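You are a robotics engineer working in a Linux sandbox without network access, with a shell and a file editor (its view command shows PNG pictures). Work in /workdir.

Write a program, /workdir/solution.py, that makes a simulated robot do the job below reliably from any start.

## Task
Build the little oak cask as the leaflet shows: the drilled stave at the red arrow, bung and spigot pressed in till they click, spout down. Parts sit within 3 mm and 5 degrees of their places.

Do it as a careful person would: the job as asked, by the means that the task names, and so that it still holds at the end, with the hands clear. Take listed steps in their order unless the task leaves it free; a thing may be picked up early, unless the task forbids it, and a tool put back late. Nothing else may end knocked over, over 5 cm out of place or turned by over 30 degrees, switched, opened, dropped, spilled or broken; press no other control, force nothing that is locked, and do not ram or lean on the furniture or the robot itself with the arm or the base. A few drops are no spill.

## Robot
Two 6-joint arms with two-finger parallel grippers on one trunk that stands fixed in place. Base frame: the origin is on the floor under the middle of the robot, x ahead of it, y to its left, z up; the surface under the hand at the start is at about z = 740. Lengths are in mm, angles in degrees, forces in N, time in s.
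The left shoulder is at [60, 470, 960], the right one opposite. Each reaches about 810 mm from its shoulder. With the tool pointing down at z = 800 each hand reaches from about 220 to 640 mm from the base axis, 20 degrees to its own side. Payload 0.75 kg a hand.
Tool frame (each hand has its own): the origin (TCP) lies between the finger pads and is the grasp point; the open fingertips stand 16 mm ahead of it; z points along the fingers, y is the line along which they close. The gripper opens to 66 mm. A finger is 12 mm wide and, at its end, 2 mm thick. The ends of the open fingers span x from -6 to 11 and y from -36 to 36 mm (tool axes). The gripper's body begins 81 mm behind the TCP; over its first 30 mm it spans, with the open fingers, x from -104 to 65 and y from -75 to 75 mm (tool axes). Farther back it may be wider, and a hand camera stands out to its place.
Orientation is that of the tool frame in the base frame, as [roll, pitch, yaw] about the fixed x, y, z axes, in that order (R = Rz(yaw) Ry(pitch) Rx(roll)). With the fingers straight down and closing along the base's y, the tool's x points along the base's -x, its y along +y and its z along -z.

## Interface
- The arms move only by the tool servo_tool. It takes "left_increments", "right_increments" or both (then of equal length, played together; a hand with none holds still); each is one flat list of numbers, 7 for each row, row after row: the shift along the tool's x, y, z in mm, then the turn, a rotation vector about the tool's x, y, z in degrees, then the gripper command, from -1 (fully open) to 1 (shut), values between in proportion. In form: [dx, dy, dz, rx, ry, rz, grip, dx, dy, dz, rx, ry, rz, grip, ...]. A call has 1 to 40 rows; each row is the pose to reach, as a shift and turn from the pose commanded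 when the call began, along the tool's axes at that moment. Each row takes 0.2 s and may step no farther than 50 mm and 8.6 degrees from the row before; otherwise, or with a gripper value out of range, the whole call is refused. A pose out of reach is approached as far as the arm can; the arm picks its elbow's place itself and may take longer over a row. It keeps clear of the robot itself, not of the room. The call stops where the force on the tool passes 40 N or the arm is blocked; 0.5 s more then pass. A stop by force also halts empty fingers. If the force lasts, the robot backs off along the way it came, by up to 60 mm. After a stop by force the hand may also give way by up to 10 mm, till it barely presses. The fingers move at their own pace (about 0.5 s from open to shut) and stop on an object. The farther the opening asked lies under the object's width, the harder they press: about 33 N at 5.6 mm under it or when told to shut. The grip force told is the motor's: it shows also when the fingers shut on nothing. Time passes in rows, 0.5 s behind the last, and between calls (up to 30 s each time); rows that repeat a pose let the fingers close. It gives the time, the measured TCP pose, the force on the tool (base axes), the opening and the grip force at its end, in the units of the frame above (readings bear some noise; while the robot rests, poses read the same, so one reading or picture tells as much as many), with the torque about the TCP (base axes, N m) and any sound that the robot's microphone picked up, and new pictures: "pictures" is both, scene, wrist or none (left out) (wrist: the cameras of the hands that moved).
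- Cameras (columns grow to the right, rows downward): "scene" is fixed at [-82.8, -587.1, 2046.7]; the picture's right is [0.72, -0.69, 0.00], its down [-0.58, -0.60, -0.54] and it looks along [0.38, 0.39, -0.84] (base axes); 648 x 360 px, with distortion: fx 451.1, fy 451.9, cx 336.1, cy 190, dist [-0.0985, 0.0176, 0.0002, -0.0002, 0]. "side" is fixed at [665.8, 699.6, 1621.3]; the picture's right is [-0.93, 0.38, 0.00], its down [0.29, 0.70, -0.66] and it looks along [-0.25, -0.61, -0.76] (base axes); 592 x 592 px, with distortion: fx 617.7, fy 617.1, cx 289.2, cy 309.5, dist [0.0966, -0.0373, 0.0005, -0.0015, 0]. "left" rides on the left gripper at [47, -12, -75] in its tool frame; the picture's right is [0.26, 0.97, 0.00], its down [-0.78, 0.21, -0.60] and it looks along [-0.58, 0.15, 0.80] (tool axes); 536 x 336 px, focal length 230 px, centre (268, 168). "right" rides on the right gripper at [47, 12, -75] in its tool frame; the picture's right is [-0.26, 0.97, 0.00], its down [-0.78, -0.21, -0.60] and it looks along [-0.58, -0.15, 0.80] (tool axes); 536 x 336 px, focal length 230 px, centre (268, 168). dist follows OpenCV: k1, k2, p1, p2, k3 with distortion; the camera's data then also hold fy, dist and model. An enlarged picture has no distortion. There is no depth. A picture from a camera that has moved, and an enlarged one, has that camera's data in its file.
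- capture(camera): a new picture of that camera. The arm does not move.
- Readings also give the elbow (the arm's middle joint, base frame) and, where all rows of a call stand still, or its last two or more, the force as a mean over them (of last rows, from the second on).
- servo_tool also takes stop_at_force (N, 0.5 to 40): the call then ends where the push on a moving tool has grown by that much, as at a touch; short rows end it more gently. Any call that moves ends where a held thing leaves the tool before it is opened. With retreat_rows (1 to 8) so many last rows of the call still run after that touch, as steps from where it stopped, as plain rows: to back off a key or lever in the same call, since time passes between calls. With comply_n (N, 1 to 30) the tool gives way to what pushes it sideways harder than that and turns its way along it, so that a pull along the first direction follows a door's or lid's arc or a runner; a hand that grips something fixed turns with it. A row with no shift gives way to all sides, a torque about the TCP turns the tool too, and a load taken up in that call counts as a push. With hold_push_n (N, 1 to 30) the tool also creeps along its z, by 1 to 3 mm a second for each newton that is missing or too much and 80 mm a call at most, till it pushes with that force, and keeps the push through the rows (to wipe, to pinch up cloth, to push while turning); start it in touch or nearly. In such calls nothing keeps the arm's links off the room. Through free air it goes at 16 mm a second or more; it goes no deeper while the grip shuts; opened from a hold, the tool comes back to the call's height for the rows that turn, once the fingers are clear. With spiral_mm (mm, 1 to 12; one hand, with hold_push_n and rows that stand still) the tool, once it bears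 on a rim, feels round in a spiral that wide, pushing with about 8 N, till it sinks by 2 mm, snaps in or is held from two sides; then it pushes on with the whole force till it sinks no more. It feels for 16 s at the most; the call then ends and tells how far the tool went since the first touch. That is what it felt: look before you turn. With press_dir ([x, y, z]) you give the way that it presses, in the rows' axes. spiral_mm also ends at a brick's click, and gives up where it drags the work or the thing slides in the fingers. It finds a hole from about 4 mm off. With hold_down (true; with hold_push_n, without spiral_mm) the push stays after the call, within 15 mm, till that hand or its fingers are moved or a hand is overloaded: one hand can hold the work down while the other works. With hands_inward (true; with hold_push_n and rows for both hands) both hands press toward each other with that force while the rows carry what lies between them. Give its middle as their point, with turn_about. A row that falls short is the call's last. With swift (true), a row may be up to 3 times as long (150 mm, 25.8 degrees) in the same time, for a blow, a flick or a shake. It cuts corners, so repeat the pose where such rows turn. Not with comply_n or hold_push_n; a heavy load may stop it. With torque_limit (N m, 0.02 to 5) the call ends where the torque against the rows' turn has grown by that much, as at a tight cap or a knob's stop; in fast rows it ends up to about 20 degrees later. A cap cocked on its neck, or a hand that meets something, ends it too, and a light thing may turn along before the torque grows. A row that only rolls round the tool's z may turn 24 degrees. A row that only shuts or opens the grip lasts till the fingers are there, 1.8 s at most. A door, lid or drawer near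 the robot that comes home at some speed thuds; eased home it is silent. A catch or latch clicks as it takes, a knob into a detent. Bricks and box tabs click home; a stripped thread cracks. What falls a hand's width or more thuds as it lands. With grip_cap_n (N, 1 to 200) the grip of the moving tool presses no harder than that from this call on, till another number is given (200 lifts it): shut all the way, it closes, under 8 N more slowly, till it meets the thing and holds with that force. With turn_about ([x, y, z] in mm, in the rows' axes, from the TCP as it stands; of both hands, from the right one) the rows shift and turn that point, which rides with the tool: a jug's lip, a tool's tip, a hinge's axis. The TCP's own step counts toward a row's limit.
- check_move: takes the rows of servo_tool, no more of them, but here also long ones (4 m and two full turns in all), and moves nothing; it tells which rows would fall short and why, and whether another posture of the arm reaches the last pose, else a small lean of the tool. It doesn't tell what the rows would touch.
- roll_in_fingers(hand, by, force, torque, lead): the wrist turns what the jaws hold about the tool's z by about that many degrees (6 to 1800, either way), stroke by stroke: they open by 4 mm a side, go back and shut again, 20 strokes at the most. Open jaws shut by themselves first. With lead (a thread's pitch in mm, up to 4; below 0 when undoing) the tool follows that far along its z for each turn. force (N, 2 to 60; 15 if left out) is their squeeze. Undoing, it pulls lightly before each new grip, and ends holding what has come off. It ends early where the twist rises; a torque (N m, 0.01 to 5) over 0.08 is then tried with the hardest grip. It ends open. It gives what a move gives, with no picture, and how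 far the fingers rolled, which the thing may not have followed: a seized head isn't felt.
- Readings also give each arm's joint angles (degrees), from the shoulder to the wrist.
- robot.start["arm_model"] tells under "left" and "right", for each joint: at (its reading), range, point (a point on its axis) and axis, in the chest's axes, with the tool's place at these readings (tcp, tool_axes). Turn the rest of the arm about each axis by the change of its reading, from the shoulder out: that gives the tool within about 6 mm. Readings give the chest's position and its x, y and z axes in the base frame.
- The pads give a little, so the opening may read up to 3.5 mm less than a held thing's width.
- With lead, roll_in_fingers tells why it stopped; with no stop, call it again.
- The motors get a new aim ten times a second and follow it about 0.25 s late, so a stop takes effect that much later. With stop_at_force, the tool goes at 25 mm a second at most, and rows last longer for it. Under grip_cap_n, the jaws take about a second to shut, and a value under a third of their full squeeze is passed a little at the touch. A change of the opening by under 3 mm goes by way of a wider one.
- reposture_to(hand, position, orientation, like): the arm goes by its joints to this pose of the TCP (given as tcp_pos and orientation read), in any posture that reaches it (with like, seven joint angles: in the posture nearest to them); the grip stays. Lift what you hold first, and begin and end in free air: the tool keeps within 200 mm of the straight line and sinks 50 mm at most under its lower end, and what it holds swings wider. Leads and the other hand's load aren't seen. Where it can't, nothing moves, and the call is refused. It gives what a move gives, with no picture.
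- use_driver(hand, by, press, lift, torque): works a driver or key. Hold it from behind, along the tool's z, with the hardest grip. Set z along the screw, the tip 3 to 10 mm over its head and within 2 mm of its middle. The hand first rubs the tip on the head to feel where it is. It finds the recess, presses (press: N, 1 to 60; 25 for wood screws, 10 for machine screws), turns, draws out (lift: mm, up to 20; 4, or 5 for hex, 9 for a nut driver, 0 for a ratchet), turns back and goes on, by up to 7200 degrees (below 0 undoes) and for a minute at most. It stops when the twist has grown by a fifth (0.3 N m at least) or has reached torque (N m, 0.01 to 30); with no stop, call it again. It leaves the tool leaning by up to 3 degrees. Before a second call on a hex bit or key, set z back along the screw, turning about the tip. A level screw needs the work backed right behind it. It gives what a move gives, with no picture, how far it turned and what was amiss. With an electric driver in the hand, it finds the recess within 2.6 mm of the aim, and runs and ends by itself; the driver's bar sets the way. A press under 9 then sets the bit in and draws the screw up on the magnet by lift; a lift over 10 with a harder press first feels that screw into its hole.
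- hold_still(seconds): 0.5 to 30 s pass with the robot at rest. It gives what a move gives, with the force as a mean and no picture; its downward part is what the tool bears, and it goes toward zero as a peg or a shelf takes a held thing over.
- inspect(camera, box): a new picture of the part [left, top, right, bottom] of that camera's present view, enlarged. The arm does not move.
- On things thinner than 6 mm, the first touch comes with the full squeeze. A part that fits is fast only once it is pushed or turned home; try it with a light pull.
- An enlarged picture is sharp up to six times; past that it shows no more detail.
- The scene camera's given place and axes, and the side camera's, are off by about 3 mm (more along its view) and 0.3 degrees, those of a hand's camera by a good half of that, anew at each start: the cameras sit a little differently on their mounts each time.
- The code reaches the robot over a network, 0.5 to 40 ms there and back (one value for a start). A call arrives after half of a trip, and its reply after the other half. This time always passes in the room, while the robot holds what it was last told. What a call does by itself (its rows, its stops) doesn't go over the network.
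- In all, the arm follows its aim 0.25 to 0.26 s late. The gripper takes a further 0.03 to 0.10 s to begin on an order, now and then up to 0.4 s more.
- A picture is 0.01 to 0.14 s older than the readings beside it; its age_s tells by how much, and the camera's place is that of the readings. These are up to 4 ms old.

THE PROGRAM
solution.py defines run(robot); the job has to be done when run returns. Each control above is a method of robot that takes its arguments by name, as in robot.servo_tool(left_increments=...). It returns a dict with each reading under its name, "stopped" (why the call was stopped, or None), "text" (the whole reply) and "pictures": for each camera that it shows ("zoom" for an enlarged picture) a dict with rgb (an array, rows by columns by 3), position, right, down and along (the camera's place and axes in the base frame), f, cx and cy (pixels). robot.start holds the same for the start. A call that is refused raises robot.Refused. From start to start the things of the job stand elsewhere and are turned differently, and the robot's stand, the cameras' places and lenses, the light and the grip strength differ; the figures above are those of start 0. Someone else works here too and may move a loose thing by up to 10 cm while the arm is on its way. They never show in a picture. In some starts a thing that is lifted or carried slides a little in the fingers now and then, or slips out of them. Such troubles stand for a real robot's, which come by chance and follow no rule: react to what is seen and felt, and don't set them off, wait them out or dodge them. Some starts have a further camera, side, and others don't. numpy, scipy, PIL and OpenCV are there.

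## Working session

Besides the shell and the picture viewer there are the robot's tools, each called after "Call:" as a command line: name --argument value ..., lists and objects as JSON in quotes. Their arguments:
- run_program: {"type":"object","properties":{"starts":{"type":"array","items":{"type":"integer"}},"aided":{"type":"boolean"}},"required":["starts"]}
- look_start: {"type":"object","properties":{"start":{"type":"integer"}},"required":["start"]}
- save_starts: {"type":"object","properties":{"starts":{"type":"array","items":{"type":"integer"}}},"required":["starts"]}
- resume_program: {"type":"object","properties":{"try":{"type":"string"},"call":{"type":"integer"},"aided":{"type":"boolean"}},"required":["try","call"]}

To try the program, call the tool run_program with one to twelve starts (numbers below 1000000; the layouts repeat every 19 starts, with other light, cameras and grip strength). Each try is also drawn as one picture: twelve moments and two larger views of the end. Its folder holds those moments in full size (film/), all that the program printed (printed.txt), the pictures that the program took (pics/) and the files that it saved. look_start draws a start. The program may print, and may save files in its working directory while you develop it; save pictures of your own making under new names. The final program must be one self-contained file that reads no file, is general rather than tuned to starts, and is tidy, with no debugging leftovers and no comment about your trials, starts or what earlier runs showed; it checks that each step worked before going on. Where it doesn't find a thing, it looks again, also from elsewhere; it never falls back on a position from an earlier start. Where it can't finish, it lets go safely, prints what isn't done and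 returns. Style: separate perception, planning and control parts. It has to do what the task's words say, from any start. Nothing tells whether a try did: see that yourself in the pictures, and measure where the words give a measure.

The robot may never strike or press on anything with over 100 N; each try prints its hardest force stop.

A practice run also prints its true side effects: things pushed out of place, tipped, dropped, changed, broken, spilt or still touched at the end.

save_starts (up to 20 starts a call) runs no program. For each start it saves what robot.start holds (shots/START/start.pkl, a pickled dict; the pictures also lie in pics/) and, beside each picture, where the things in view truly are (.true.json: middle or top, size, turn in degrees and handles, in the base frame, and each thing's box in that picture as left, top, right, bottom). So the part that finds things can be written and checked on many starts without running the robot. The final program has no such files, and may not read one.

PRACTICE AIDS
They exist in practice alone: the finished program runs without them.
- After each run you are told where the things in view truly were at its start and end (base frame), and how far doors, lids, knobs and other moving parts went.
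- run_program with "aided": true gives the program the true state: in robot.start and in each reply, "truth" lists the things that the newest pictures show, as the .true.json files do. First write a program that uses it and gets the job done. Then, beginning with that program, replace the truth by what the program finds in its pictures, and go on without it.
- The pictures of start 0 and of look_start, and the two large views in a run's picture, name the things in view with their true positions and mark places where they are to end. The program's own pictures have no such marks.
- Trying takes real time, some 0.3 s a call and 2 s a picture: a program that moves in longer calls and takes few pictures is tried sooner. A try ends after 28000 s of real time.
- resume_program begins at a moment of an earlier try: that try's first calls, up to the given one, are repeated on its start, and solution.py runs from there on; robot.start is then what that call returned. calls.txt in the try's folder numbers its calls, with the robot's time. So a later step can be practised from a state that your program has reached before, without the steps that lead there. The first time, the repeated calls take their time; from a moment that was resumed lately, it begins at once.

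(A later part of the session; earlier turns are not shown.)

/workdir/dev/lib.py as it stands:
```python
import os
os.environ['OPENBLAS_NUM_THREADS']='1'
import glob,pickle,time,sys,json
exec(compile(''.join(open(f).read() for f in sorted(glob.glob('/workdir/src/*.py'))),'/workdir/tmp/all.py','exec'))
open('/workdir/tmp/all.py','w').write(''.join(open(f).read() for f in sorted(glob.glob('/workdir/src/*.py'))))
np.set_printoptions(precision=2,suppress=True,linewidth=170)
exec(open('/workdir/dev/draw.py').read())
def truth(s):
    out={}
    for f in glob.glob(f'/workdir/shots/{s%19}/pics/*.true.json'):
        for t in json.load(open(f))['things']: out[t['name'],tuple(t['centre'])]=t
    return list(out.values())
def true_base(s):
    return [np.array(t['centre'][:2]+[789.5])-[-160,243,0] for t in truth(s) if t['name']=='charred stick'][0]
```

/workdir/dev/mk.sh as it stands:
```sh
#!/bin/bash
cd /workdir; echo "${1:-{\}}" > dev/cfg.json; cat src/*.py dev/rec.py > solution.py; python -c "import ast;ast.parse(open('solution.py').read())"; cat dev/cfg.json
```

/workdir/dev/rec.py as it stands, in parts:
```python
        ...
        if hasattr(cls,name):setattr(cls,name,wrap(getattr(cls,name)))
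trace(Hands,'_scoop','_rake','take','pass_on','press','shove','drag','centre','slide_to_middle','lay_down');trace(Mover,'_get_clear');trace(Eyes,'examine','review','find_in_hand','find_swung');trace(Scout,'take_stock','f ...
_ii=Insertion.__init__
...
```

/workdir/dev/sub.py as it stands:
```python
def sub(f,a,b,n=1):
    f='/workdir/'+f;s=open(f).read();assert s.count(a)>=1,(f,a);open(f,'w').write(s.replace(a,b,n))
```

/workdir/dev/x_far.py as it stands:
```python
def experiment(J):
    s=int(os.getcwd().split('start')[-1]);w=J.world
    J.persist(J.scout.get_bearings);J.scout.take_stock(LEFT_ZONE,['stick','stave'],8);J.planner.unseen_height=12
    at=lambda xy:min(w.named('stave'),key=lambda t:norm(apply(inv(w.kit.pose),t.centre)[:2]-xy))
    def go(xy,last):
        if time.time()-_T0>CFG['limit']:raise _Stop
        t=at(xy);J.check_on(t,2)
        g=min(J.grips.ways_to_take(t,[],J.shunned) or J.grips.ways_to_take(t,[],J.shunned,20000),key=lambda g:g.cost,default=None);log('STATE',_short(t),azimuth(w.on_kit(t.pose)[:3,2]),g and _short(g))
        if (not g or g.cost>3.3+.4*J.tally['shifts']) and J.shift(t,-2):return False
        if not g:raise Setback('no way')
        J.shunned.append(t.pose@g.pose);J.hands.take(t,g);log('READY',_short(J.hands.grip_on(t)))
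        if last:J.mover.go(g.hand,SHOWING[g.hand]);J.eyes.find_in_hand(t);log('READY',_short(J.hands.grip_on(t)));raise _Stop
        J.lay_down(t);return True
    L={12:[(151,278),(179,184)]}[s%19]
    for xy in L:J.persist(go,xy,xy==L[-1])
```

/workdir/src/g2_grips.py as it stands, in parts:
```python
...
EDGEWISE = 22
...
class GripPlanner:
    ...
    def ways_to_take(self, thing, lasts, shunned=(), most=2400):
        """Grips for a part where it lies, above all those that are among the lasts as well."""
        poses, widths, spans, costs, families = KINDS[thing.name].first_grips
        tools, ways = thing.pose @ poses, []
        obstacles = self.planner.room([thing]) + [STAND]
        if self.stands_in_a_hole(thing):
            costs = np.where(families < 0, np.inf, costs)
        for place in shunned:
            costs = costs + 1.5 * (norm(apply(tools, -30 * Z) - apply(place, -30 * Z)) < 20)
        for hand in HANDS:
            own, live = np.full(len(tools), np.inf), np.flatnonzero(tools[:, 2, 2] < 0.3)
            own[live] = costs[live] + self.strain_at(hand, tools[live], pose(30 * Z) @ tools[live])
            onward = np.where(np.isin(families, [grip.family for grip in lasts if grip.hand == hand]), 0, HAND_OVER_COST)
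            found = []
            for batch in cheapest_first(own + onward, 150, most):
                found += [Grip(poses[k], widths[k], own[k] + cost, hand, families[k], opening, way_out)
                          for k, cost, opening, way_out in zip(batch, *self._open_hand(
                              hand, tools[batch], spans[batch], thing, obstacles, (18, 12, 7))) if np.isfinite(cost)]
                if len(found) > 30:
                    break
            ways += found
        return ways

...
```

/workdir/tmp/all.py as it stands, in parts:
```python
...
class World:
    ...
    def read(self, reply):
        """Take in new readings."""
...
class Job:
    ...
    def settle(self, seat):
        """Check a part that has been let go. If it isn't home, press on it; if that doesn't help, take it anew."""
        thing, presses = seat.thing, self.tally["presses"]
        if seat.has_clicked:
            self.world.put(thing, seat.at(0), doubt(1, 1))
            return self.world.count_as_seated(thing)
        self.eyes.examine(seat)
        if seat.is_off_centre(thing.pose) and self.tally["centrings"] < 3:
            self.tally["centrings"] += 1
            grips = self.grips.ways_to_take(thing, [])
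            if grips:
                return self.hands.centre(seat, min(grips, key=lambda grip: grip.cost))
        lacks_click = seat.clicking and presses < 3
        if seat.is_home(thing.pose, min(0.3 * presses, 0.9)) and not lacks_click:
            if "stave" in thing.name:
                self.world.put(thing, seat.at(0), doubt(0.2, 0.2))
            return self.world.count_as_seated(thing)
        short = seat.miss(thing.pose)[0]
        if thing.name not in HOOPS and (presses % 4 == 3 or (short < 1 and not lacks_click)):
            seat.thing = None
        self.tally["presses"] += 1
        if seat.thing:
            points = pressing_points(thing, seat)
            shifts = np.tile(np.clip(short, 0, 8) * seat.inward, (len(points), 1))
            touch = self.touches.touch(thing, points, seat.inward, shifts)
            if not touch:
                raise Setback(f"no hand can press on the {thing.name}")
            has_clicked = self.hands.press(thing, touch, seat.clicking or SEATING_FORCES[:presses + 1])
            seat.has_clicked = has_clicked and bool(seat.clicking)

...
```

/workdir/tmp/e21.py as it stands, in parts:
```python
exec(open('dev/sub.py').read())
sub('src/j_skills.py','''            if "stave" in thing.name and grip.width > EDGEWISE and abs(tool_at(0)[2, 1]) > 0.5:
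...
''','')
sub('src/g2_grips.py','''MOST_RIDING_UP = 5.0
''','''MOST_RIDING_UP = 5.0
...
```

```bash
cd /workdir && cat > tmp/e22.py <<'EOF'
exec(open('dev/sub.py').read())
sub('src/g2_grips.py','''        """Grips for a part where it lies, above all those that are among the lasts as well."""
''','''        """Grips for a part where it lies, above all those that are among the lasts as well.

        A stave that leans on its edge tends to spring out of fingers that close on it from above and below.
        """
''')
sub('src/g2_grips.py','''        for place in shunned:
''','''        if "stave" in thing.name:
            costs = costs + 8 * (widths > EDGEWISE) * np.maximum(np.abs(tools[:, 2, 1]) - 0.62, 0)
        for place in shunned:
''')
EOF
python tmp/e22.py; sed -i "s/'_rake',//" dev/rec.py; dev/mk.sh '{"limit":230,"exp":"/workdir/dev/x_far.py"}'; timeout 200 python -u dev/mock.py 12 2>&1 | tail -20
```

```text
{"limit":230,"exp":"/workdir/dev/x_far.py"}
Traceback (most recent call last):
  File "/workdir/dev/mock.py", line 25, in <module>
    robot=Mock();J=Job(robot);w=J.world;f=fake_world(s);w.kit.anchor=f.kit.anchor;w.read(robot.reply());J.mover.aim=dict(w.joints)
                                          ~~~~~~~~~~^^^
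  File "<string>", line 6, in fake_world
IndexError: list index out of range
```

Call:
run_program --starts '[12,31,50,69]'

```text
start 12: the program ran to its end; ended at 168 s after 78 calls; force stops 0; side effects: cask stave is still touched; picture: runs/031_start12/film.png
truly, at the start (base frame, mm): tap stave middle [455.0, 220.0, 837.0], turned -90.0 degrees; oak stave middle [430.0, 185.0, 828.0], turned -69.0 degrees; oak stave middle [511.0, 394.0, 756.0], turned 163.0 degrees; oak stave middle [674.0, 366.0, 755.0], turned -64.0 degrees; oak stave middle [668.0, 308.0, 755.0], turned -68.0 degrees; oak stave middle [552.0, 220.0, 836.0], turned -90.0 degrees; oak stave middle [697.0, 215.0, 757.0], turned -37.0 degrees; oak stave middle [513.0, 413.0, 773.0], turned -115.0 degrees; oak stave middle [447.0, 328.0, 836.0], turned -90.0 degrees; oak stave middle [447.0, 274.0, 836.0], turned -90.0 degrees; iron hoop middle [602.0, -379.0, 757.0], turned -24.0 degrees; steel hoop middle [372.0, -170.0, 758.0], turned 78.0 degrees; brass hoop middle [350.0, -365.0, 756.0], turned -144.0 degrees; charred stick middle [358.0, 273.0, 813.0], turned -90.0 degrees; cask lid middle [535.0, -137.0, 766.0], turned 175.0 degrees; cork bung middle [358.0, 217.0, 771.0], turned -90.0 degrees
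truly, at the end (base frame, mm): tap stave middle [455.0, 220.0, 837.0], turned -90.0 degrees; oak stave middle [430.0, 185.0, 828.0], turned -69.0 degrees; oak stave middle [511.0, 394.0, 756.0], turned 163.0 degrees; oak stave middle [674.0, 366.0, 755.0], turned -64.0 degrees; oak stave middle [451.0, 515.0, 749.0], turned -78.0 degrees; oak stave middle [552.0, 220.0, 836.0], turned -90.0 degrees; oak stave middle [377.0, 187.0, 1004.0], turned 114.0 degrees; oak stave middle [513.0, 413.0, 773.0], turned -115.0 degrees; oak stave middle [447.0, 328.0, 836.0], turned -90.0 degrees; oak stave middle [447.0, 274.0, 836.0], turned -90.0 degrees; iron hoop middle [602.0, -379.0, 757.0], turned -24.0 degrees; steel hoop middle [372.0, -170.0, 758.0], turned 78.0 degrees; brass hoop middle [350.0, -365.0, 756.0], turned -144.0 degrees; charred stick middle [358.0, 273.0, 813.0], turned -90.0 degrees; cask lid middle [535.0, -137.0, 766.0], turned 175.0 degrees; cork bung middle [358.0, 217.0, 771.0], turned -90.0 degrees
seated 0 cpu 16

start 31: the program ran to its end; ended at 170 s after 77 calls; force stops 0; side effects: cask stave is still touched; picture: runs/031_start31/film.png
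truly, at the start (base frame, mm): tap stave middle [454.0, 220.0, 837.0], turned -90.0 degrees; oak stave middle [430.0, 185.0, 828.0], turned -69.0 degrees; oak stave middle [511.0, 394.0, 756.0], turned 163.0 degrees; oak stave middle [674.0, 366.0, 755.0], turned -64.0 degrees; oak stave middle [668.0, 308.0, 755.0], turned -68.0 degrees; oak stave middle [552.0, 220.0, 836.0], turned -90.0 degrees; oak stave middle [697.0, 215.0, 757.0], turned -37.0 degrees; oak stave middle [513.0, 414.0, 773.0], turned -115.0 degrees; oak stave middle [447.0, 328.0, 836.0], turned -90.0 degrees; oak stave middle [447.0, 274.0, 836.0], turned -90.0 degrees; iron hoop middle [602.0, -379.0, 757.0], turned -24.0 degrees; steel hoop middle [372.0, -170.0, 758.0], turned 78.0 degrees; brass hoop middle [350.0, -365.0, 756.0], turned -144.0 degrees; charred stick middle [358.0, 273.0, 813.0], turned -90.0 degrees; cask lid middle [535.0, -137.0, 766.0], turned 175.0 degrees; cork bung middle [358.0, 217.0, 771.0], turned -90.0 degrees
truly, at the end (base frame, mm): tap stave middle [454.0, 220.0, 837.0], turned -90.0 degrees; oak stave middle [430.0, 185.0, 828.0], turned -69.0 degrees; oak stave middle [511.0, 394.0, 756.0], turned 163.0 degrees; oak stave middle [674.0, 366.0, 755.0], turned -64.0 degrees; oak stave middle [397.0, 511.0, 753.0], turned 172.0 degrees; oak stave middle [552.0, 220.0, 836.0], turned -90.0 degrees; oak stave middle [375.0, 190.0, 1001.0], turned 126.0 degrees; oak stave middle [513.0, 414.0, 773.0], turned -115.0 degrees; oak stave middle [447.0, 328.0, 836.0], turned -90.0 degrees; oak stave middle [447.0, 274.0, 836.0], turned -90.0 degrees; iron hoop middle [602.0, -379.0, 757.0], turned -24.0 degrees; steel hoop middle [372.0, -170.0, 758.0],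 turned 78.0 degrees; brass hoop middle [350.0, -365.0, 756.0], turned -144.0 degrees; charred stick middle [358.0, 273.0, 813.0], turned -90.0 degrees; cask lid middle [535.0, -137.0, 766.0], turned 175.0 degrees; cork bung middle [358.0, 217.0, 771.0], turned -90.0 degrees
seated 0 cpu 20

start 50: the program ran to its end; ended at 152 s after 78 calls; force stops 0; side effects: cask stave is still touched; picture: runs/031_start50/film.png
truly, at the start (base frame, mm): tap stave middle [455.0, 220.0, 837.0], turned -90.0 degrees; oak stave middle [430.0, 185.0, 828.0], turned -69.0 degrees; oak stave middle [511.0, 394.0, 756.0], turned 163.0 degrees; oak stave middle [674.0, 366.0, 755.0], turned -64.0 degrees; oak stave middle [668.0, 308.0, 755.0], turned -68.0 degrees; oak stave middle [552.0, 220.0, 836.0], turned -90.0 degrees; oak stave middle [697.0, 215.0, 757.0], turned -37.0 degrees; oak stave middle [513.0, 413.0, 773.0], turned -115.0 degrees; oak stave middle [447.0, 328.0, 836.0], turned -90.0 degrees; oak stave middle [447.0, 274.0, 836.0], turned -90.0 degrees; iron hoop middle [602.0, -379.0, 757.0], turned -24.0 degrees; steel hoop middle [372.0, -170.0, 758.0], turned 78.0 degrees; brass hoop middle [350.0, -365.0, 756.0], turned -144.0 degrees; charred stick middle [358.0, 273.0, 813.0], turned -90.0 degrees; cask lid middle [535.0, -137.0, 766.0], turned 175.0 degrees; cork bung middle [358.0, 217.0, 771.0], turned -90.0 degrees
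truly, at the end (base frame, mm): tap stave middle [455.0, 220.0, 837.0], turned -90.0 degrees; oak stave middle [430.0, 185.0, 828.0], turned -69.0 degrees; oak stave middle [511.0, 394.0, 756.0], turned 163.0 degrees; oak stave middle [674.0, 366.0, 755.0], turned -64.0 degrees; oak stave middle [397.0, 512.0, 753.0], turned 173.0 degrees; oak stave middle [552.0, 220.0, 836.0], turned -90.0 degrees; oak stave middle [375.0, 192.0, 1006.0], turned 129.0 degrees; oak stave middle [513.0, 414.0, 773.0], turned -115.0 degrees; oak stave middle [447.0, 328.0, 836.0], turned -90.0 degrees; oak stave middle [447.0, 274.0, 836.0], turned -90.0 degrees; iron hoop middle [602.0, -379.0, 757.0], turned -24.0 degrees; steel hoop middle [372.0, -170.0, 758.0], turned 78.0 degrees; brass hoop middle [350.0, -365.0, 756.0], turned -144.0 degrees; charred stick middle [358.0, 273.0, 813.0], turned -90.0 degrees; cask lid middle [535.0, -137.0, 766.0], turned 175.0 degrees; cork bung middle [358.0, 217.0, 771.0], turned -90.0 degrees
seated 0 cpu 17

start 69: the program ran to its end; ended at 159 s after 77 calls; force stops 0; side effects: cask stave is still touched; picture: runs/031_start69/film.png
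truly, at the start (base frame, mm): tap stave middle [455.0, 220.0, 837.0], turned -90.0 degrees; oak stave middle [430.0, 185.0, 828.0], turned -69.0 degrees; oak stave middle [511.0, 394.0, 756.0], turned 163.0 degrees; oak stave middle [674.0, 366.0, 755.0], turned -64.0 degrees; oak stave middle [668.0, 308.0, 755.0], turned -68.0 degrees; oak stave middle [552.0, 220.0, 836.0], turned -90.0 degrees; oak stave middle [697.0, 215.0, 757.0], turned -37.0 degrees; oak stave middle [513.0, 413.0, 773.0], turned -115.0 degrees; oak stave middle [447.0, 328.0, 836.0], turned -90.0 degrees; oak stave middle [447.0, 274.0, 836.0], turned -90.0 degrees; iron hoop middle [602.0, -379.0, 757.0], turned -24.0 degrees; steel hoop middle [372.0, -170.0, 758.0], turned 78.0 degrees; brass hoop middle [350.0, -365.0, 756.0], turned -144.0 degrees; charred stick middle [358.0, 273.0, 813.0], turned -90.0 degrees; cask lid middle [535.0, -137.0, 766.0], turned 175.0 degrees; cork bung middle [358.0, 217.0, 771.0], turned -90.0 degrees
truly, at the end (base frame, mm): tap stave middle [455.0, 220.0, 837.0], turned -90.0 degrees; oak stave middle [430.0, 185.0, 828.0], turned -69.0 degrees; oak stave middle [511.0, 394.0, 756.0], turned 163.0 degrees; oak stave middle [674.0, 366.0, 755.0], turned -64.0 degrees; oak stave middle [385.0, 419.0, 758.0], turned -173.0 degrees; oak stave middle [552.0, 220.0, 836.0], turned -90.0 degrees; oak stave middle [374.0, 191.0, 1009.0], turned 133.0 degrees; oak stave middle [513.0, 414.0, 773.0], turned -115.0 degrees; oak stave middle [447.0, 328.0, 836.0], turned -90.0 degrees; oak stave middle [447.0, 274.0, 836.0], turned -90.0 degrees; iron hoop middle [602.0, -379.0, 757.0], turned -24.0 degrees; steel hoop middle [372.0, -170.0, 758.0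], turned 78.0 degrees; brass hoop middle [350.0, -365.0, 756.0], turned -144.0 degrees; charred stick middle [358.0, 273.0, 813.0], turned -90.0 degrees; cask lid middle [535.0, -137.0, 766.0], turned 175.0 degrees; cork bung middle [358.0, 217.0, 771.0], turned -90.0 degrees
seated 0 cpu 17
```

```bash
cd /workdir && for s in 12 31 50 69; do echo == $s; grep -E "PRINT|READY| take | grip left 0" runs/031_start$s/log.txt | cut -c1-170 | tail -4; done; ls dev/gt*.pkl | tr '\n' ' '; timeout 250 python -u dev/mock.py 3 2>&1 | tail -20; rm -rf old/src17; cp -r src old/src17; cat src/*.py > solution.py; python -c "import ast;ast.parse(open('solution.py').read())"; grep -nE "open\(|pickle|os\.|print\(|truth|CFG" solution.py; wc -l solution.py; df -h /workdir | tail -1
```

```text
== 12
  63  142.2    16  take stave@[179. 185. -35.] G(left,w36,o55,c2.6,f-1,p[ 4.  4. 63.],y[ 0.33 -0.94 -0.04],z[-0.94 -0.33 -0.01])
  74  159.9    16   grip left 0.0 -> 21.1 F [-4.9, 3.2, 12.6]
  76  162.1    16  READY G(left,w14,o66,c0.0,f-1,p[-1. 15. 66.],y[0.99 0.12 0.01],z[ 0.12 -0.99 -0.02])
  78  167.6    16  READY G(left,w14,o66,c0.0,f-1,p[-1. 15. 66.],y[0.99 0.11 0.01],z[ 0.11 -0.99 -0.01])
== 31
  62  144.6    19  take stave@[180. 184. -34.] G(left,w36,o55,c2.7,f-1,p[ 4.  4. 63.],y[ 0.33 -0.94 -0.04],z[-0.94 -0.33 -0.01])
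  72  160.9    19   grip left 0.0 -> 21.6 F [-3.5, 1.8, 13.4]
  75  165.2    19  READY G(left,w14,o66,c0.0,f-1,p[-1. 16. 66.],y[1.   0.04 0.01],z[ 0.04 -1.   -0.04])
  77  169.9    20  READY G(left,w14,o66,c0.0,f-1,p[-1. 15. 66.],y[1.   0.03 0.  ],z[ 0.03 -1.   -0.03])
== 50
  62  124.2    16  take stave@[180. 185. -35.] G(left,w36,o55,c2.7,f-1,p[ 4.  4. 63.],y[ 0.33 -0.94 -0.04],z[-0.94 -0.33 -0.01])
  73  142.3    17   grip left 0.0 -> 12.9 F [-2.4, 1.5, 8.4]
  76  146.5    17  READY G(left,w14,o66,c0.0,f-1,p[-1. 12. 66.],y[1.   0.03 0.01],z[ 0.03 -1.    0.02])
  78  152.1    17  READY G(left,w14,o66,c0.0,f-1,p[-1. 13. 65.],y[1.   0.03 0.01],z[ 0.03 -1.    0.02])
== 69
  62  135.8    17  take stave@[179. 182. -36.] G(left,w36,o55,c2.6,f-1,p[ 4.  4. 63.],y[ 0.33 -0.94 -0.04],z[-0.94 -0.33 -0.01])
  73  151.1    17   grip left 0.0 -> 19.6 F [-5.9, 2.8, 12.3]
  75  153.2    17  READY G(left,w14,o66,c0.0,f-1,p[-1. 16. 67.],y[ 1.    0.02 -0.01],z[ 0.02 -1.   -0.07])
  77  158.8    17  READY G(left,w14,o66,c0.0,f-1,p[-1. 16. 66.],y[ 1.    0.02 -0.01],z[ 0.02 -1.   -0.04])
dev/gt0.pkl dev/gt1.pkl dev/gt13.pkl dev/gt14.pkl dev/gt15.pkl dev/gt16.pkl dev/gt2.pkl dev/gt3.pkl dev/gt4.pkl dev/gt6.pkl dev/gt7.pkl dev/gt9.pkl 0 stick   grip left c0.0 f15 w17   insert left c0.3 s0.0 o30 tilt45 | True cpu 1 sim 43
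1 tap stave   grip right c0.0 f333 w12   insert right c0.5 s0.0 o25 tilt60 | True cpu 2 sim 40
2 stave   grip left c0.2 f445 w33   grip right c0.9 f281 w12   insert right c0.9 s0.0 o25 tilt90 | True cpu 3 sim 76
3 stave   grip left c0.0 f342 w12   grip right c2.5 f141 w15   grip left c0.5 f262 w12   insert left c0.4 s0.0 o25 tilt45 | True cpu 4 sim 82
4 stave   grip left c0.7 f228 w36   grip right c0.5 f345 w12   insert right c0.5 s0.0 o25 tilt30 | True cpu 4 sim 70
5 stave   grip right c0.3 f125 w15   grip left c0.5 f334 w12   insert left c0.5 s0.0 o25 tilt45 | True cpu 3 sim 74
6 stave   grip left c0.9 f25 w18   grip right c0.5 f352 w12   insert right c0.5 s0.0 o25 tilt90 | True cpu 4 sim 57
7 stave   grip left c0.4 f-1 w36   grip right c0.7 f405 w9   insert right c0.6 s0.0 o22 tilt30 | True cpu 2 sim 71
8 stave   grip left c0.9 f25 w18   grip right c0.6 f411 w9   insert right c0.6 s0.0 o22 tilt15 | True cpu 3 sim 64
9 stave   grip left c0.8 f-1 w34   grip right c0.9 f539 w9   insert right c0.6 s0.0 o22 tilt15 | True cpu 3 sim 86
10 stave   grip left c1.6 f-1 w36   grip right c3.3 f538 w9   insert right c2.5 s0.0 o22 tilt30Setback: no way for the right arm.
   insert right c2.5 s0.0 o22 tilt30 | True cpu 5 sim 76
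11 iron hoop   grip right c0.1 f11 w3   insert right c1.5 s121.3 o10 tilt15 | True cpu 2 sim 53
12 steel hoop   grip right c0.1 f11 w3   insert right c2.4 s70.3 o15 tilt15 | True cpu 2 sim 44
13 brass hoop   grip right c0.1 f11 w3   insert right c2.3 s20.0 o15 tilt15 | True cpu 2 sim 50
14 lid   grip right c0.0 f30 w40   insert right c0.1 s0.0 o52 tilt45 | True cpu 2 sim 45
15 bung   grip right c1.4 f61 w28   insert right c0.2 s0.0 o40 tilt45 | True cpu 2 sim 51
16 spigot   grip right c0.2 f42 w15   insert right c0.2 s0.0 o28 tilt30 | True cpu 5 sim 44
sim 1084 calls 380 pics 324 cpu 52
3385:                print(f"Setback: {setback}.")
3425:    print("Not done: " + ", ".join(undone) + "." if undone else "The cask is built.")
3425 solution.py
/dev/vda        252G  6.8G   75G   9% /
```

Call:
run_program --starts '[100,101,102,103,104,105,106,107,108,109]'

```text
start 100: the program ran to its end; ended at 1810 s after 1101 calls; force stops 0; side effects: none; picture: runs/032_start100/film.png
truly, at the start (base frame, mm): tap stave middle [447.0, 220.0, 836.0], turned -90.0 degrees; oak stave middle [447.0, 166.0, 836.0], turned -90.0 degrees; oak stave middle [604.0, 406.0, 764.0], turned 88.0 degrees; oak stave middle [683.0, 333.0, 751.0], turned 104.0 degrees; oak stave middle [594.0, 280.0, 771.0], turned 103.0 degrees; oak stave middle [552.0, 220.0, 836.0], turned -90.0 degrees; oak stave middle [643.0, 194.0, 752.0], turned 20.0 degrees; oak stave middle [381.0, 519.0, 754.0], turned 102.0 degrees; oak stave middle [387.0, 428.0, 760.0], turned 6.0 degrees; oak stave middle [466.0, 318.0, 774.0], turned 106.0 degrees; iron hoop middle [579.0, -381.0, 758.0], turned 48.0 degrees; steel hoop middle [401.0, -150.0, 758.0], turned -90.0 degrees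; brass hoop middle [353.0, -326.0, 758.0], turned -70.0 degrees; charred stick middle [358.0, 273.0, 813.0], turned -90.0 degrees; cask lid middle [565.0, -165.0, 766.0], turned -138.0 degrees; cork bung middle [358.0, 217.0, 771.0], turned -90.0 degrees
truly, at the end (base frame, mm): tap stave middle [464.0, 30.0, 858.0], turned -91.0 degrees; oak stave middle [571.0, 30.0, 858.0], turned 89.0 degrees; oak stave middle [535.0, -21.0, 858.0], turned 18.0 degrees; oak stave middle [475.0, -1.0, 858.0], turned -54.0 degrees; oak stave middle [535.0, 81.0, 858.0], turned 161.0 degrees; oak stave middle [561.0, 61.0, 858.0], turned 126.0 degrees; oak stave middle [475.0, 62.0, 858.0], turned -126.0 degrees; oak stave middle [502.0, 81.0, 858.0], turned -163.0 degrees; oak stave middle [502.0, -21.0, 858.0], turned -18.0 degrees; oak stave middle [561.0, -1.0, 858.0], turned 54.0 degrees; iron hoop middle [518.0, 31.0, 818.0], turned -1.0 degrees; steel hoop middle [518.0, 30.0, 872.0], turned 25.0 degrees; brass hoop middle [518.0, 30.0, 922.0], turned 98.0 degrees; cask lid middle [518.0, 30.0, 948.0], turned -176.0 degrees; cork bung middle [518.0, 30.0, 964.0], turned -91.0 degrees; brass spigot middle [444.0, 31.0, 844.0], turned -91.0 degrees
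Setback: the stick has slid in the fingers.
Setback: the stave has slid in the fingers.
Setback: the bung has slid in the fingers.
The cask is built.

start 101: the program ran to its end; ended at 1676 s after 989 calls; force stops 0; side effects: none; picture: runs/032_start101/film.png
truly, at the start (base frame, mm): tap stave middle [447.0, 270.0, 836.0], turned -90.0 degrees; oak stave middle [461.0, 225.0, 776.0], turned -83.0 degrees; oak stave middle [730.0, 508.0, 746.0], turned 100.0 degrees; oak stave middle [711.0, 449.0, 749.0], turned -76.0 degrees; oak stave middle [646.0, 318.0, 752.0], turned 148.0 degrees; oak stave middle [587.0, 270.0, 778.0], turned 64.0 degrees; oak stave middle [552.0, 216.0, 836.0], turned -90.0 degrees; oak stave middle [544.0, 484.0, 758.0], turned -63.0 degrees; oak stave middle [592.0, 335.0, 771.0], turned 80.0 degrees; oak stave middle [447.0, 324.0, 836.0], turned -90.0 degrees; iron hoop middle [562.0, -315.0, 760.0], turned -105.0 degrees; steel hoop middle [349.0, -61.0, 758.0], turned -179.0 degrees; brass hoop middle [355.0, -236.0, 758.0], turned -84.0 degrees; charred stick middle [358.0, 323.0, 813.0], turned -90.0 degrees; cask lid middle [495.0, -84.0, 766.0], turned -1.0 degrees; cork bung middle [399.0, 299.0, 764.0], turned 61.0 degrees
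truly, at the end (base frame, mm): tap stave middle [464.0, 81.0, 858.0], turned -90.0 degrees; oak stave middle [535.0, 131.0, 858.0], turned 162.0 degrees; oak stave middle [475.0, 49.0, 858.0], turned -54.0 degrees; oak stave middle [475.0, 112.0, 858.0], turned -126.0 degrees; oak stave middle [501.0, 30.0, 858.0], turned -19.0 degrees; oak stave middle [561.0, 49.0, 858.0], turned 54.0 degrees; oak stave middle [572.0, 80.0, 858.0], turned 90.0 degrees; oak stave middle [502.0, 131.0, 858.0], turned -162.0 degrees; oak stave middle [535.0, 30.0, 858.0], turned 17.0 degrees; oak stave middle [561.0, 112.0, 858.0], turned 126.0 degrees; iron hoop middle [518.0, 80.0, 818.0], turned -134.0 degrees; steel hoop middle [518.0, 80.0, 872.0], turned -101.0 degrees; brass hoop middle [517.0, 80.0, 922.0], turned -130.0 degrees; charred stick middle [518.0, 80.0, 835.0], turned -10.0 degrees; cask lid middle [519.0, 81.0, 948.0], turned -37.0 degrees; cork bung middle [519.0, 81.0, 964.0], turned 73.0 degrees
Setback: the steel hoop has slipped out.
The cask is built.

start 102: the program ran to its end; ended at 1727 s after 1054 calls; force stops 0; side effects: none; picture: runs/032_start102/film.png
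truly, at the start (base frame, mm): tap stave middle [447.0, 120.0, 836.0], turned -90.0 degrees; oak stave middle [386.0, 65.0, 763.0], turned 153.0 degrees; oak stave middle [697.0, 307.0, 748.0], turned 112.0 degrees; oak stave middle [701.0, 288.0, 762.0], turned -9.0 degrees; oak stave middle [552.0, 174.0, 836.0], turned -90.0 degrees; oak stave middle [611.0, 113.0, 756.0], turned -165.0 degrees; oak stave middle [569.0, 96.0, 776.0], turned -55.0 degrees; oak stave middle [397.0, 266.0, 756.0], turned -169.0 degrees; oak stave middle [447.0, 228.0, 836.0], turned -90.0 degrees; oak stave middle [544.0, 275.0, 776.0], turned -32.0 degrees; iron hoop middle [624.0, -394.0, 760.0], turned -100.0 degrees; steel hoop middle [343.0, -217.0, 758.0], turned -109.0 degrees; brass hoop middle [372.0, -466.0, 758.0], turned -69.0 degrees; charred stick middle [358.0, 173.0, 813.0], turned -90.0 degrees; cask lid middle [551.0, -245.0, 766.0], turned -90.0 degrees; cork bung middle [297.0, 91.0, 754.0], turned 29.0 degrees
truly, at the end (base frame, mm): tap stave middle [464.0, -70.0, 858.0], turned -90.0 degrees; oak stave middle [535.0, -120.0, 858.0], turned 18.0 degrees; oak stave middle [475.0, -39.0, 858.0], turned -126.0 degrees; oak stave middle [502.0, -121.0, 858.0], turned -18.0 degrees; oak stave middle [561.0, -39.0, 858.0], turned 126.0 degrees; oak stave middle [475.0, -102.0, 858.0], turned -54.0 degrees; oak stave middle [534.0, -19.0, 858.0], turned 162.0 degrees; oak stave middle [502.0, -20.0, 858.0], turned -162.0 degrees; oak stave middle [571.0, -70.0, 858.0], turned 90.0 degrees; oak stave middle [561.0, -101.0, 858.0], turned 53.0 degrees; iron hoop middle [518.0, -71.0, 818.0], turned -112.0 degrees; steel hoop middle [518.0, -71.0, 872.0], turned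 147.0 degrees; brass hoop middle [517.0, -70.0, 922.0], turned -175.0 degrees; charred stick middle [518.0, -70.0, 835.0], turned -62.0 degrees; cask lid middle [517.0, -69.0, 948.0], turned 151.0 degrees; cork bung middle [517.0, -69.0, 965.0], turned 33.0 degrees
Setback: the lid isn't to be seen.
Setback: the lid isn't where it was.
The cask is built.

start 103: the program ran to its end; ended at 1665 s after 1034 calls; force stops 0; side effects: none; picture: runs/032_start103/film.png
truly, at the start (base frame, mm): tap stave middle [447.0, 220.0, 836.0], turned -90.0 degrees; oak stave middle [449.0, 162.0, 837.0], turned -88.0 degrees; oak stave middle [510.0, 371.0, 756.0], turned -4.0 degrees; oak stave middle [552.0, 328.0, 836.0], turned -90.0 degrees; oak stave middle [749.0, 303.0, 746.0], turned 119.0 degrees; oak stave middle [448.0, 193.0, 785.0], turned 93.0 degrees; oak stave middle [702.0, 165.0, 780.0], turned -90.0 degrees; oak stave middle [506.0, 552.0, 746.0], turned 171.0 degrees; oak stave middle [447.0, 328.0, 836.0], turned -90.0 degrees; oak stave middle [571.0, 284.0, 776.0], turned -99.0 degrees; iron hoop middle [559.0, -394.0, 758.0], turned 119.0 degrees; steel hoop middle [347.0, -144.0, 758.0], turned 82.0 degrees; brass hoop middle [360.0, -310.0, 758.0], turned -136.0 degrees; charred stick middle [358.0, 273.0, 813.0], turned -90.0 degrees; cask lid middle [530.0, -202.0, 766.0], turned -31.0 degrees; cork bung middle [403.0, 221.0, 764.0], turned -177.0 degrees
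truly, at the end (base frame, mm): tap stave middle [464.0, 31.0, 858.0], turned -91.0 degrees; oak stave middle [572.0, 30.0, 858.0], turned 90.0 degrees; oak stave middle [501.0, -21.0, 858.0], turned -19.0 degrees; oak stave middle [561.0, 62.0, 858.0], turned 126.0 degrees; oak stave middle [475.0, -1.0, 858.0], turned -54.0 degrees; oak stave middle [535.0, -20.0, 858.0], turned 17.0 degrees; oak stave middle [534.0, 81.0, 858.0], turned 161.0 degrees; oak stave middle [475.0, 62.0, 858.0], turned -126.0 degrees; oak stave middle [561.0, -1.0, 858.0], turned 54.0 degrees; oak stave middle [502.0, 81.0, 858.0], turned -162.0 degrees; iron hoop middle [518.0, 30.0, 818.0], turned 179.0 degrees; steel hoop middle [517.0, 30.0, 872.0], turned 8.0 degrees; brass hoop middle [518.0, 30.0, 922.0], turned 165.0 degrees; charred stick middle [518.0, 30.0, 835.0], turned -17.0 degrees; cask lid middle [519.0, 30.0, 948.0], turned -84.0 degrees; cork bung middle [519.0, 30.0, 964.0], turned -162.0 degrees
Setback: the stave isn't where it was.
Setback: the stave has slipped out.
Setback: the bung has slid in the fingers.
The cask is built.

start 104: the program ran to its end; ended at 1731 s after 1012 calls; force stops 0; side effects: none; picture: runs/032_start104/film.png
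truly, at the start (base frame, mm): tap stave middle [397.0, 120.0, 836.0], turned -90.0 degrees; oak stave middle [471.0, 142.0, 773.0], turned 134.0 degrees; oak stave middle [380.0, 369.0, 763.0], turned 132.0 degrees; oak stave middle [558.0, 228.0, 756.0], turned -173.0 degrees; oak stave middle [654.0, 133.0, 772.0], turned -105.0 degrees; oak stave middle [502.0, 120.0, 836.0], turned -90.0 degrees; oak stave middle [652.0, 41.0, 769.0], turned -50.0 degrees; oak stave middle [367.0, 379.0, 746.0], turned -88.0 degrees; oak stave middle [365.0, 276.0, 774.0], turned 108.0 degrees; oak stave middle [397.0, 174.0, 836.0], turned -90.0 degrees; iron hoop middle [548.0, -441.0, 759.0], turned 82.0 degrees; steel hoop middle [323.0, -265.0, 758.0], turned -86.0 degrees; brass hoop middle [340.0, -488.0, 757.0], turned -142.0 degrees; charred stick middle [308.0, 173.0, 813.0], turned -90.0 degrees; cask lid middle [522.0, -253.0, 766.0], turned 138.0 degrees; cork bung middle [308.0, 117.0, 771.0], turned -90.0 degrees
truly, at the end (base frame, mm): tap stave middle [414.0, -70.0, 858.0], turned -90.0 degrees; oak stave middle [485.0, -19.0, 858.0], turned 162.0 degrees; oak stave middle [451.0, -19.0, 858.0], turned -161.0 degrees; oak stave middle [452.0, -121.0, 858.0], turned -17.0 degrees; oak stave middle [485.0, -121.0, 858.0], turned 19.0 degrees; oak stave middle [512.0, -39.0, 858.0], turned 126.0 degrees; oak stave middle [425.0, -102.0, 858.0], turned -53.0 degrees; oak stave middle [425.0, -39.0, 858.0], turned -125.0 degrees; oak stave middle [511.0, -101.0, 858.0], turned 54.0 degrees; oak stave middle [522.0, -70.0, 858.0], turned 90.0 degrees; iron hoop middle [468.0, -70.0, 818.0], turned 122.0 degrees; steel hoop middle [468.0, -70.0, 872.0],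 turned 15.0 degrees; brass hoop middle [468.0, -69.0, 922.0], turned 147.0 degrees; charred stick middle [468.0, -70.0, 835.0], turned -34.0 degrees; cask lid middle [469.0, -69.0, 948.0], turned 125.0 degrees; cork bung middle [469.0, -69.0, 964.0], turned 31.0 degrees
Setback: the stave isn't to be seen.
Setback: the stave has shifted.
The cask is built.

start 105: the program ran to its end; ended at 1903 s after 1116 calls; force stops 0; side effects: none; picture: runs/032_start105/film.png
truly, at the start (base frame, mm): tap stave middle [397.0, 170.0, 836.0], turned -90.0 degrees; oak stave middle [354.0, 110.0, 756.0], turned -176.0 degrees; oak stave middle [653.0, 273.0, 751.0], turned 27.0 degrees; oak stave middle [389.0, 417.0, 751.0], turned 114.0 degrees; oak stave middle [602.0, 207.0, 769.0], turned -143.0 degrees; oak stave middle [607.0, 194.0, 756.0], turned -71.0 degrees; oak stave middle [489.0, 80.0, 777.0], turned -116.0 degrees; oak stave middle [502.0, 404.0, 756.0], turned -75.0 degrees; oak stave middle [397.0, 278.0, 836.0], turned -90.0 degrees; oak stave middle [397.0, 224.0, 836.0], turned -90.0 degrees; iron hoop middle [547.0, -379.0, 760.0], turned 165.0 degrees; steel hoop middle [318.0, -195.0, 758.0], turned 92.0 degrees; brass hoop middle [380.0, -439.0, 757.0], turned 157.0 degrees; charred stick middle [308.0, 223.0, 813.0], turned -90.0 degrees; cask lid middle [501.0, -195.0, 766.0], turned -90.0 degrees; cork bung middle [308.0, 167.0, 771.0], turned -90.0 degrees
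truly, at the end (base frame, mm): tap stave middle [414.0, -20.0, 858.0], turned -91.0 degrees; oak stave middle [425.0, -51.0, 858.0], turned -54.0 degrees; oak stave middle [451.0, -70.0, 858.0], turned -18.0 degrees; oak stave middle [452.0, 31.0, 858.0], turned -163.0 degrees; oak stave middle [485.0, 31.0, 858.0], turned 161.0 degrees; oak stave middle [425.0, 12.0, 858.0], turned -126.0 degrees; oak stave middle [511.0, -51.0, 858.0], turned 55.0 degrees; oak stave middle [485.0, -71.0, 858.0], turned 19.0 degrees; oak stave middle [522.0, -20.0, 858.0], turned 89.0 degrees; oak stave middle [511.0, 11.0, 858.0], turned 126.0 degrees; iron hoop middle [468.0, -19.0, 818.0], turned 121.0 degrees; steel hoop middle [468.0, -20.0, 872.0], turned -176.0 degrees; brass hoop middle [467.0, -20.0, 922.0], turned -51.0 degrees; charred stick middle [467.0, -20.0, 835.0], turned -28.0 degrees; cask lid middle [469.0, -19.0, 948.0], turned -89.0 degrees; cork bung middle [469.0, -19.0, 964.0], turned -32.0 degrees
Setback: the stave has slipped out.
Setback: the stave has slid in the fingers.
Setback: the stave has slipped out.
Setback: the stave has slid in the fingers.
Setback: the stave isn't where it was.
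Setback: the stave isn't where it was.
Setback: the lid has slipped out.
The cask is built.

start 106: the program ran to its end; ended at 1608 s after 996 calls; force stops 0; side effects: none; picture: runs/032_start106/film.png
truly, at the start (base frame, mm): tap stave middle [447.0, 220.0, 836.0], turned -90.0 degrees; oak stave middle [381.0, 157.0, 756.0], turned 156.0 degrees; oak stave middle [721.0, 331.0, 755.0], turned -125.0 degrees; oak stave middle [601.0, 314.0, 756.0], turned -2.0 degrees; oak stave middle [558.0, 284.0, 838.0], turned -90.0 degrees; oak stave middle [703.0, 259.0, 748.0], turned 113.0 degrees; oak stave middle [524.0, 211.0, 799.0], turned 155.0 degrees; oak stave middle [426.0, 429.0, 756.0], turned -74.0 degrees; oak stave middle [447.0, 328.0, 836.0], turned -90.0 degrees; oak stave middle [447.0, 274.0, 836.0], turned -90.0 degrees; iron hoop middle [549.0, -385.0, 759.0], turned 149.0 degrees; steel hoop middle [379.0, -139.0, 758.0], turned 96.0 degrees; brass hoop middle [347.0, -376.0, 755.0], turned -40.0 degrees; charred stick middle [358.0, 273.0, 813.0], turned -90.0 degrees; cask lid middle [551.0, -145.0, 766.0], turned -90.0 degrees; cork bung middle [358.0, 217.0, 771.0], turned -90.0 degrees
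truly, at the end (base frame, mm): tap stave middle [464.0, 30.0, 858.0], turned -90.0 degrees; oak stave middle [535.0, -20.0, 858.0], turned 17.0 degrees; oak stave middle [475.0, 62.0, 858.0], turned -127.0 degrees; oak stave middle [502.0, 81.0, 858.0], turned -162.0 degrees; oak stave middle [535.0, 81.0, 858.0], turned 162.0 degrees; oak stave middle [475.0, -1.0, 858.0], turned -55.0 degrees; oak stave middle [561.0, -1.0, 858.0], turned 55.0 degrees; oak stave middle [501.0, -21.0, 858.0], turned -19.0 degrees; oak stave middle [561.0, 62.0, 858.0], turned 126.0 degrees; oak stave middle [572.0, 31.0, 858.0], turned 90.0 degrees; iron hoop middle [518.0, 30.0, 818.0], turned 86.0 degrees; steel hoop middle [518.0, 30.0, 872.0], turned 158.0 degrees; brass hoop middle [518.0, 30.0, 922.0], turned 169.0 degrees; charred stick middle [518.0, 30.0, 835.0], turned -39.0 degrees; cask lid middle [517.0, 30.0, 948.0], turned -150.0 degrees; cork bung middle [517.0, 30.0, 964.0], turned -27.0 degrees
Setback: the stave wasn't gripped as planned.
The cask is built.

start 107: the program ran to its end; ended at 1622 s after 950 calls; force stops 0; side effects: none; picture: runs/032_start107/film.png
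truly, at the start (base frame, mm): tap stave middle [455.0, 220.0, 837.0], turned -90.0 degrees; oak stave middle [430.0, 185.0, 828.0], turned -69.0 degrees; oak stave middle [511.0, 394.0, 756.0], turned 163.0 degrees; oak stave middle [674.0, 366.0, 755.0], turned -64.0 degrees; oak stave middle [668.0, 308.0, 755.0], turned -68.0 degrees; oak stave middle [552.0, 220.0, 836.0], turned -90.0 degrees; oak stave middle [697.0, 215.0, 757.0], turned -37.0 degrees; oak stave middle [513.0, 413.0, 773.0], turned -115.0 degrees; oak stave middle [447.0, 328.0, 836.0], turned -90.0 degrees; oak stave middle [447.0, 274.0, 836.0], turned -90.0 degrees; iron hoop middle [602.0, -379.0, 757.0], turned -24.0 degrees; steel hoop middle [372.0, -170.0, 758.0], turned 78.0 degrees; brass hoop middle [350.0, -365.0, 756.0], turned -144.0 degrees; charred stick middle [358.0, 273.0, 813.0], turned -90.0 degrees; cask lid middle [535.0, -137.0, 766.0], turned 175.0 degrees; cork bung middle [358.0, 217.0, 771.0], turned -90.0 degrees
truly, at the end (base frame, mm): tap stave middle [464.0, 30.0, 858.0], turned -90.0 degrees; oak stave middle [535.0, 81.0, 858.0], turned 161.0 degrees; oak stave middle [502.0, 81.0, 858.0], turned -163.0 degrees; oak stave middle [475.0, 62.0, 858.0], turned -127.0 degrees; oak stave middle [501.0, -20.0, 858.0], turned -19.0 degrees; oak stave middle [572.0, 30.0, 858.0], turned 90.0 degrees; oak stave middle [475.0, -1.0, 858.0], turned -54.0 degrees; oak stave middle [535.0, -21.0, 858.0], turned 19.0 degrees; oak stave middle [561.0, -1.0, 858.0], turned 54.0 degrees; oak stave middle [562.0, 61.0, 858.0], turned 125.0 degrees; iron hoop middle [518.0, 30.0, 818.0], turned -57.0 degrees; steel hoop middle [518.0, 30.0, 872.0], turned -152.0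 degrees; brass hoop middle [518.0, 30.0, 922.0], turned 24.0 degrees; charred stick middle [518.0, 30.0, 835.0], turned -164.0 degrees; cask lid middle [519.0, 30.0, 948.0], turned 175.0 degrees; cork bung middle [519.0, 30.0, 964.0], turned -30.0 degrees
The cask is built.

start 108: the program ran to its end; ended at 2973 s after 1792 calls; force stops 2, the hardest at 42 N; side effects: none; picture: runs/032_start108/film.png
truly, at the start (base frame, mm): tap stave middle [453.0, 120.0, 836.0], turned -90.0 degrees; oak stave middle [401.0, 131.0, 756.0], turned 176.0 degrees; oak stave middle [723.0, 295.0, 749.0], turned -64.0 degrees; oak stave middle [616.0, 201.0, 756.0], turned -173.0 degrees; oak stave middle [552.0, 174.0, 836.0], turned -90.0 degrees; oak stave middle [679.0, 127.0, 762.0], turned -86.0 degrees; oak stave middle [581.0, 128.0, 766.0], turned 0.0 degrees; oak stave middle [441.0, 349.0, 753.0], turned -112.0 degrees; oak stave middle [447.0, 228.0, 836.0], turned -90.0 degrees; oak stave middle [498.0, 139.0, 756.0], turned -173.0 degrees; iron hoop middle [584.0, -418.0, 760.0], turned -75.0 degrees; steel hoop middle [367.0, -238.0, 758.0], turned -78.0 degrees; brass hoop middle [386.0, -469.0, 758.0], turned -139.0 degrees; charred stick middle [358.0, 173.0, 813.0], turned -90.0 degrees; cask lid middle [592.0, -257.0, 766.0], turned 175.0 degrees; cork bung middle [293.0, 113.0, 754.0], turned -179.0 degrees
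truly, at the end (base frame, mm): tap stave middle [467.0, -68.0, 858.0], turned -90.0 degrees; oak stave middle [537.0, -18.0, 858.0], turned 162.0 degrees; oak stave middle [504.0, -17.0, 858.0], turned -163.0 degrees; oak stave middle [504.0, -119.0, 858.0], turned -19.0 degrees; oak stave middle [564.0, -37.0, 858.0], turned 127.0 degrees; oak stave middle [477.0, -36.0, 858.0], turned -126.0 degrees; oak stave middle [564.0, -100.0, 858.0], turned 53.0 degrees; oak stave middle [537.0, -119.0, 858.0], turned 17.0 degrees; oak stave middle [574.0, -68.0, 858.0], turned 91.0 degrees; oak stave middle [477.0, -99.0, 858.0], turned -54.0 degrees; iron hoop middle [521.0, -68.0, 818.0], turned 65.0 degrees; steel hoop middle [520.0, -69.0, 872.0], turned -166.0 degrees; brass hoop middle [520.0, -69.0, 922.0], turned 86.0 degrees; charred stick middle [521.0, -68.0, 835.0], turned -30.0 degrees; cask lid middle [407.0, -312.0, 766.0], turned -42.0 degrees; cork bung middle [453.0, -520.0, 753.0], turned 10.0 degrees
Setback: the stave has slipped out.
Setback: the stave wasn't gripped as planned.
Setback: the stave wasn't gripped as planned.
Setback: the stave wasn't gripped as planned.
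Setback: the stave wasn't gripped as planned.
Setback: the stave has slid in the fingers.
Setback: the bung isn't where it was.
Setback: the bung isn't where it was.
Setback: the right arm was stopped on its way.
Setback: the bung has slipped out.
Setback: no bung is to be seen.
Setback: no bung is to be seen.
Setback: no bung is to be seen.
Setback: the right hand was stopped.
Setback: the right hand was stopped.
Not done: bung not in place, spigot not in place.

start 109: the program ran to its end; ended at 2086 s after 1281 calls; force stops 0; side effects: none; picture: runs/032_start109/film.png
truly, at the start (base frame, mm): tap stave middle [505.0, 180.0, 838.0], turned -90.0 degrees; oak stave middle [475.0, 125.0, 784.0], turned -38.0 degrees; oak stave middle [555.0, 307.0, 756.0], turned -174.0 degrees; oak stave middle [689.0, 404.0, 749.0], turned 41.0 degrees; oak stave middle [673.0, 196.0, 756.0], turned -167.0 degrees; oak stave middle [537.0, 148.0, 756.0], turned -179.0 degrees; oak stave middle [602.0, 116.0, 836.0], turned -90.0 degrees; oak stave middle [440.0, 433.0, 755.0], turned 12.0 degrees; oak stave middle [526.0, 270.0, 773.0], turned 83.0 degrees; oak stave middle [497.0, 224.0, 836.0], turned -90.0 degrees; iron hoop middle [641.0, -407.0, 758.0], turned -68.0 degrees; steel hoop middle [391.0, -139.0, 758.0], turned -71.0 degrees; brass hoop middle [424.0, -371.0, 758.0], turned -30.0 degrees; charred stick middle [408.0, 223.0, 813.0], turned -90.0 degrees; cask lid middle [567.0, -182.0, 766.0], turned -103.0 degrees; cork bung middle [374.0, 130.0, 763.0], turned -65.0 degrees
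truly, at the end (base frame, mm): tap stave middle [514.0, -20.0, 858.0], turned -89.0 degrees; oak stave middle [611.0, -51.0, 858.0], turned 55.0 degrees; oak stave middle [585.0, -71.0, 858.0], turned 20.0 degrees; oak stave middle [552.0, 31.0, 858.0], turned -161.0 degrees; oak stave middle [525.0, 11.0, 858.0], turned -126.0 degrees; oak stave middle [525.0, -52.0, 858.0], turned -53.0 degrees; oak stave middle [622.0, -20.0, 858.0], turned 90.0 degrees; oak stave middle [552.0, -71.0, 858.0], turned -17.0 degrees; oak stave middle [585.0, 31.0, 858.0], turned 163.0 degrees; oak stave middle [612.0, 11.0, 858.0], turned 125.0 degrees; iron hoop middle [568.0, -20.0, 818.0], turned -40.0 degrees; steel hoop middle [568.0, -20.0, 872.0], turned 27.0 degrees; brass hoop middle [567.0, -20.0, 922.0], turned -38.0 degrees; charred stick middle [568.0, -20.0, 835.0], turned -150.0 degrees; cask lid middle [569.0, -20.0, 948.0], turned -130.0 degrees; cork bung middle [569.0, -20.0, 964.0], turned 65.0 degrees
Setback: the stave isn't where it was.
Setback: no way for the left arm.
Setback: no way for the left arm.
Setback: the stave isn't to be seen.
Setback: the stave isn't where it was.
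Setback: the stave has slid in the fingers.
Setback: the stave has shifted.
Setback: no hand can press on the iron hoop.
The cask is built.
```

```bash
cd /workdir; cp solution.py old/solution_032.py; ls runs/032_start100 runs/032_start100/film; ls runs/032_start100/pics | tail -8; ls runs/032_start108/pics | wc -l; ls runs/032_start108/pics | tail -5; tail -3 runs/032_start108/calls.txt | cut -c1-300; grep -n -i -E "stop|heard" runs/032_start108/calls.txt | cut -c1-250 | tail -20
```

```text
runs/032_start100:
calls.txt
film
film.png
pics
printed.txt
solution.py

runs/032_start100/film:
00_0s.png
01_62s.png
02_110s.png
03_193s.png
04_268s.png
05_434s.png
06_611s.png
07_889s.png
08_1045s.png
09_1286s.png
10_1505s.png
11_1810s.png
993_zoom.json
993_zoom.png
994_zoom.json
994_zoom.png
995_zoom.json
995_zoom.png
997_zoom.json
997_zoom.png
1756
997_zoom.png
998_zoom.json
998_zoom.png
999_zoom.json
999_zoom.png
1790 2965.9 s servo_tool
1791 2969.9 s servo_tool
1792 2973.4 s servo_tool
```

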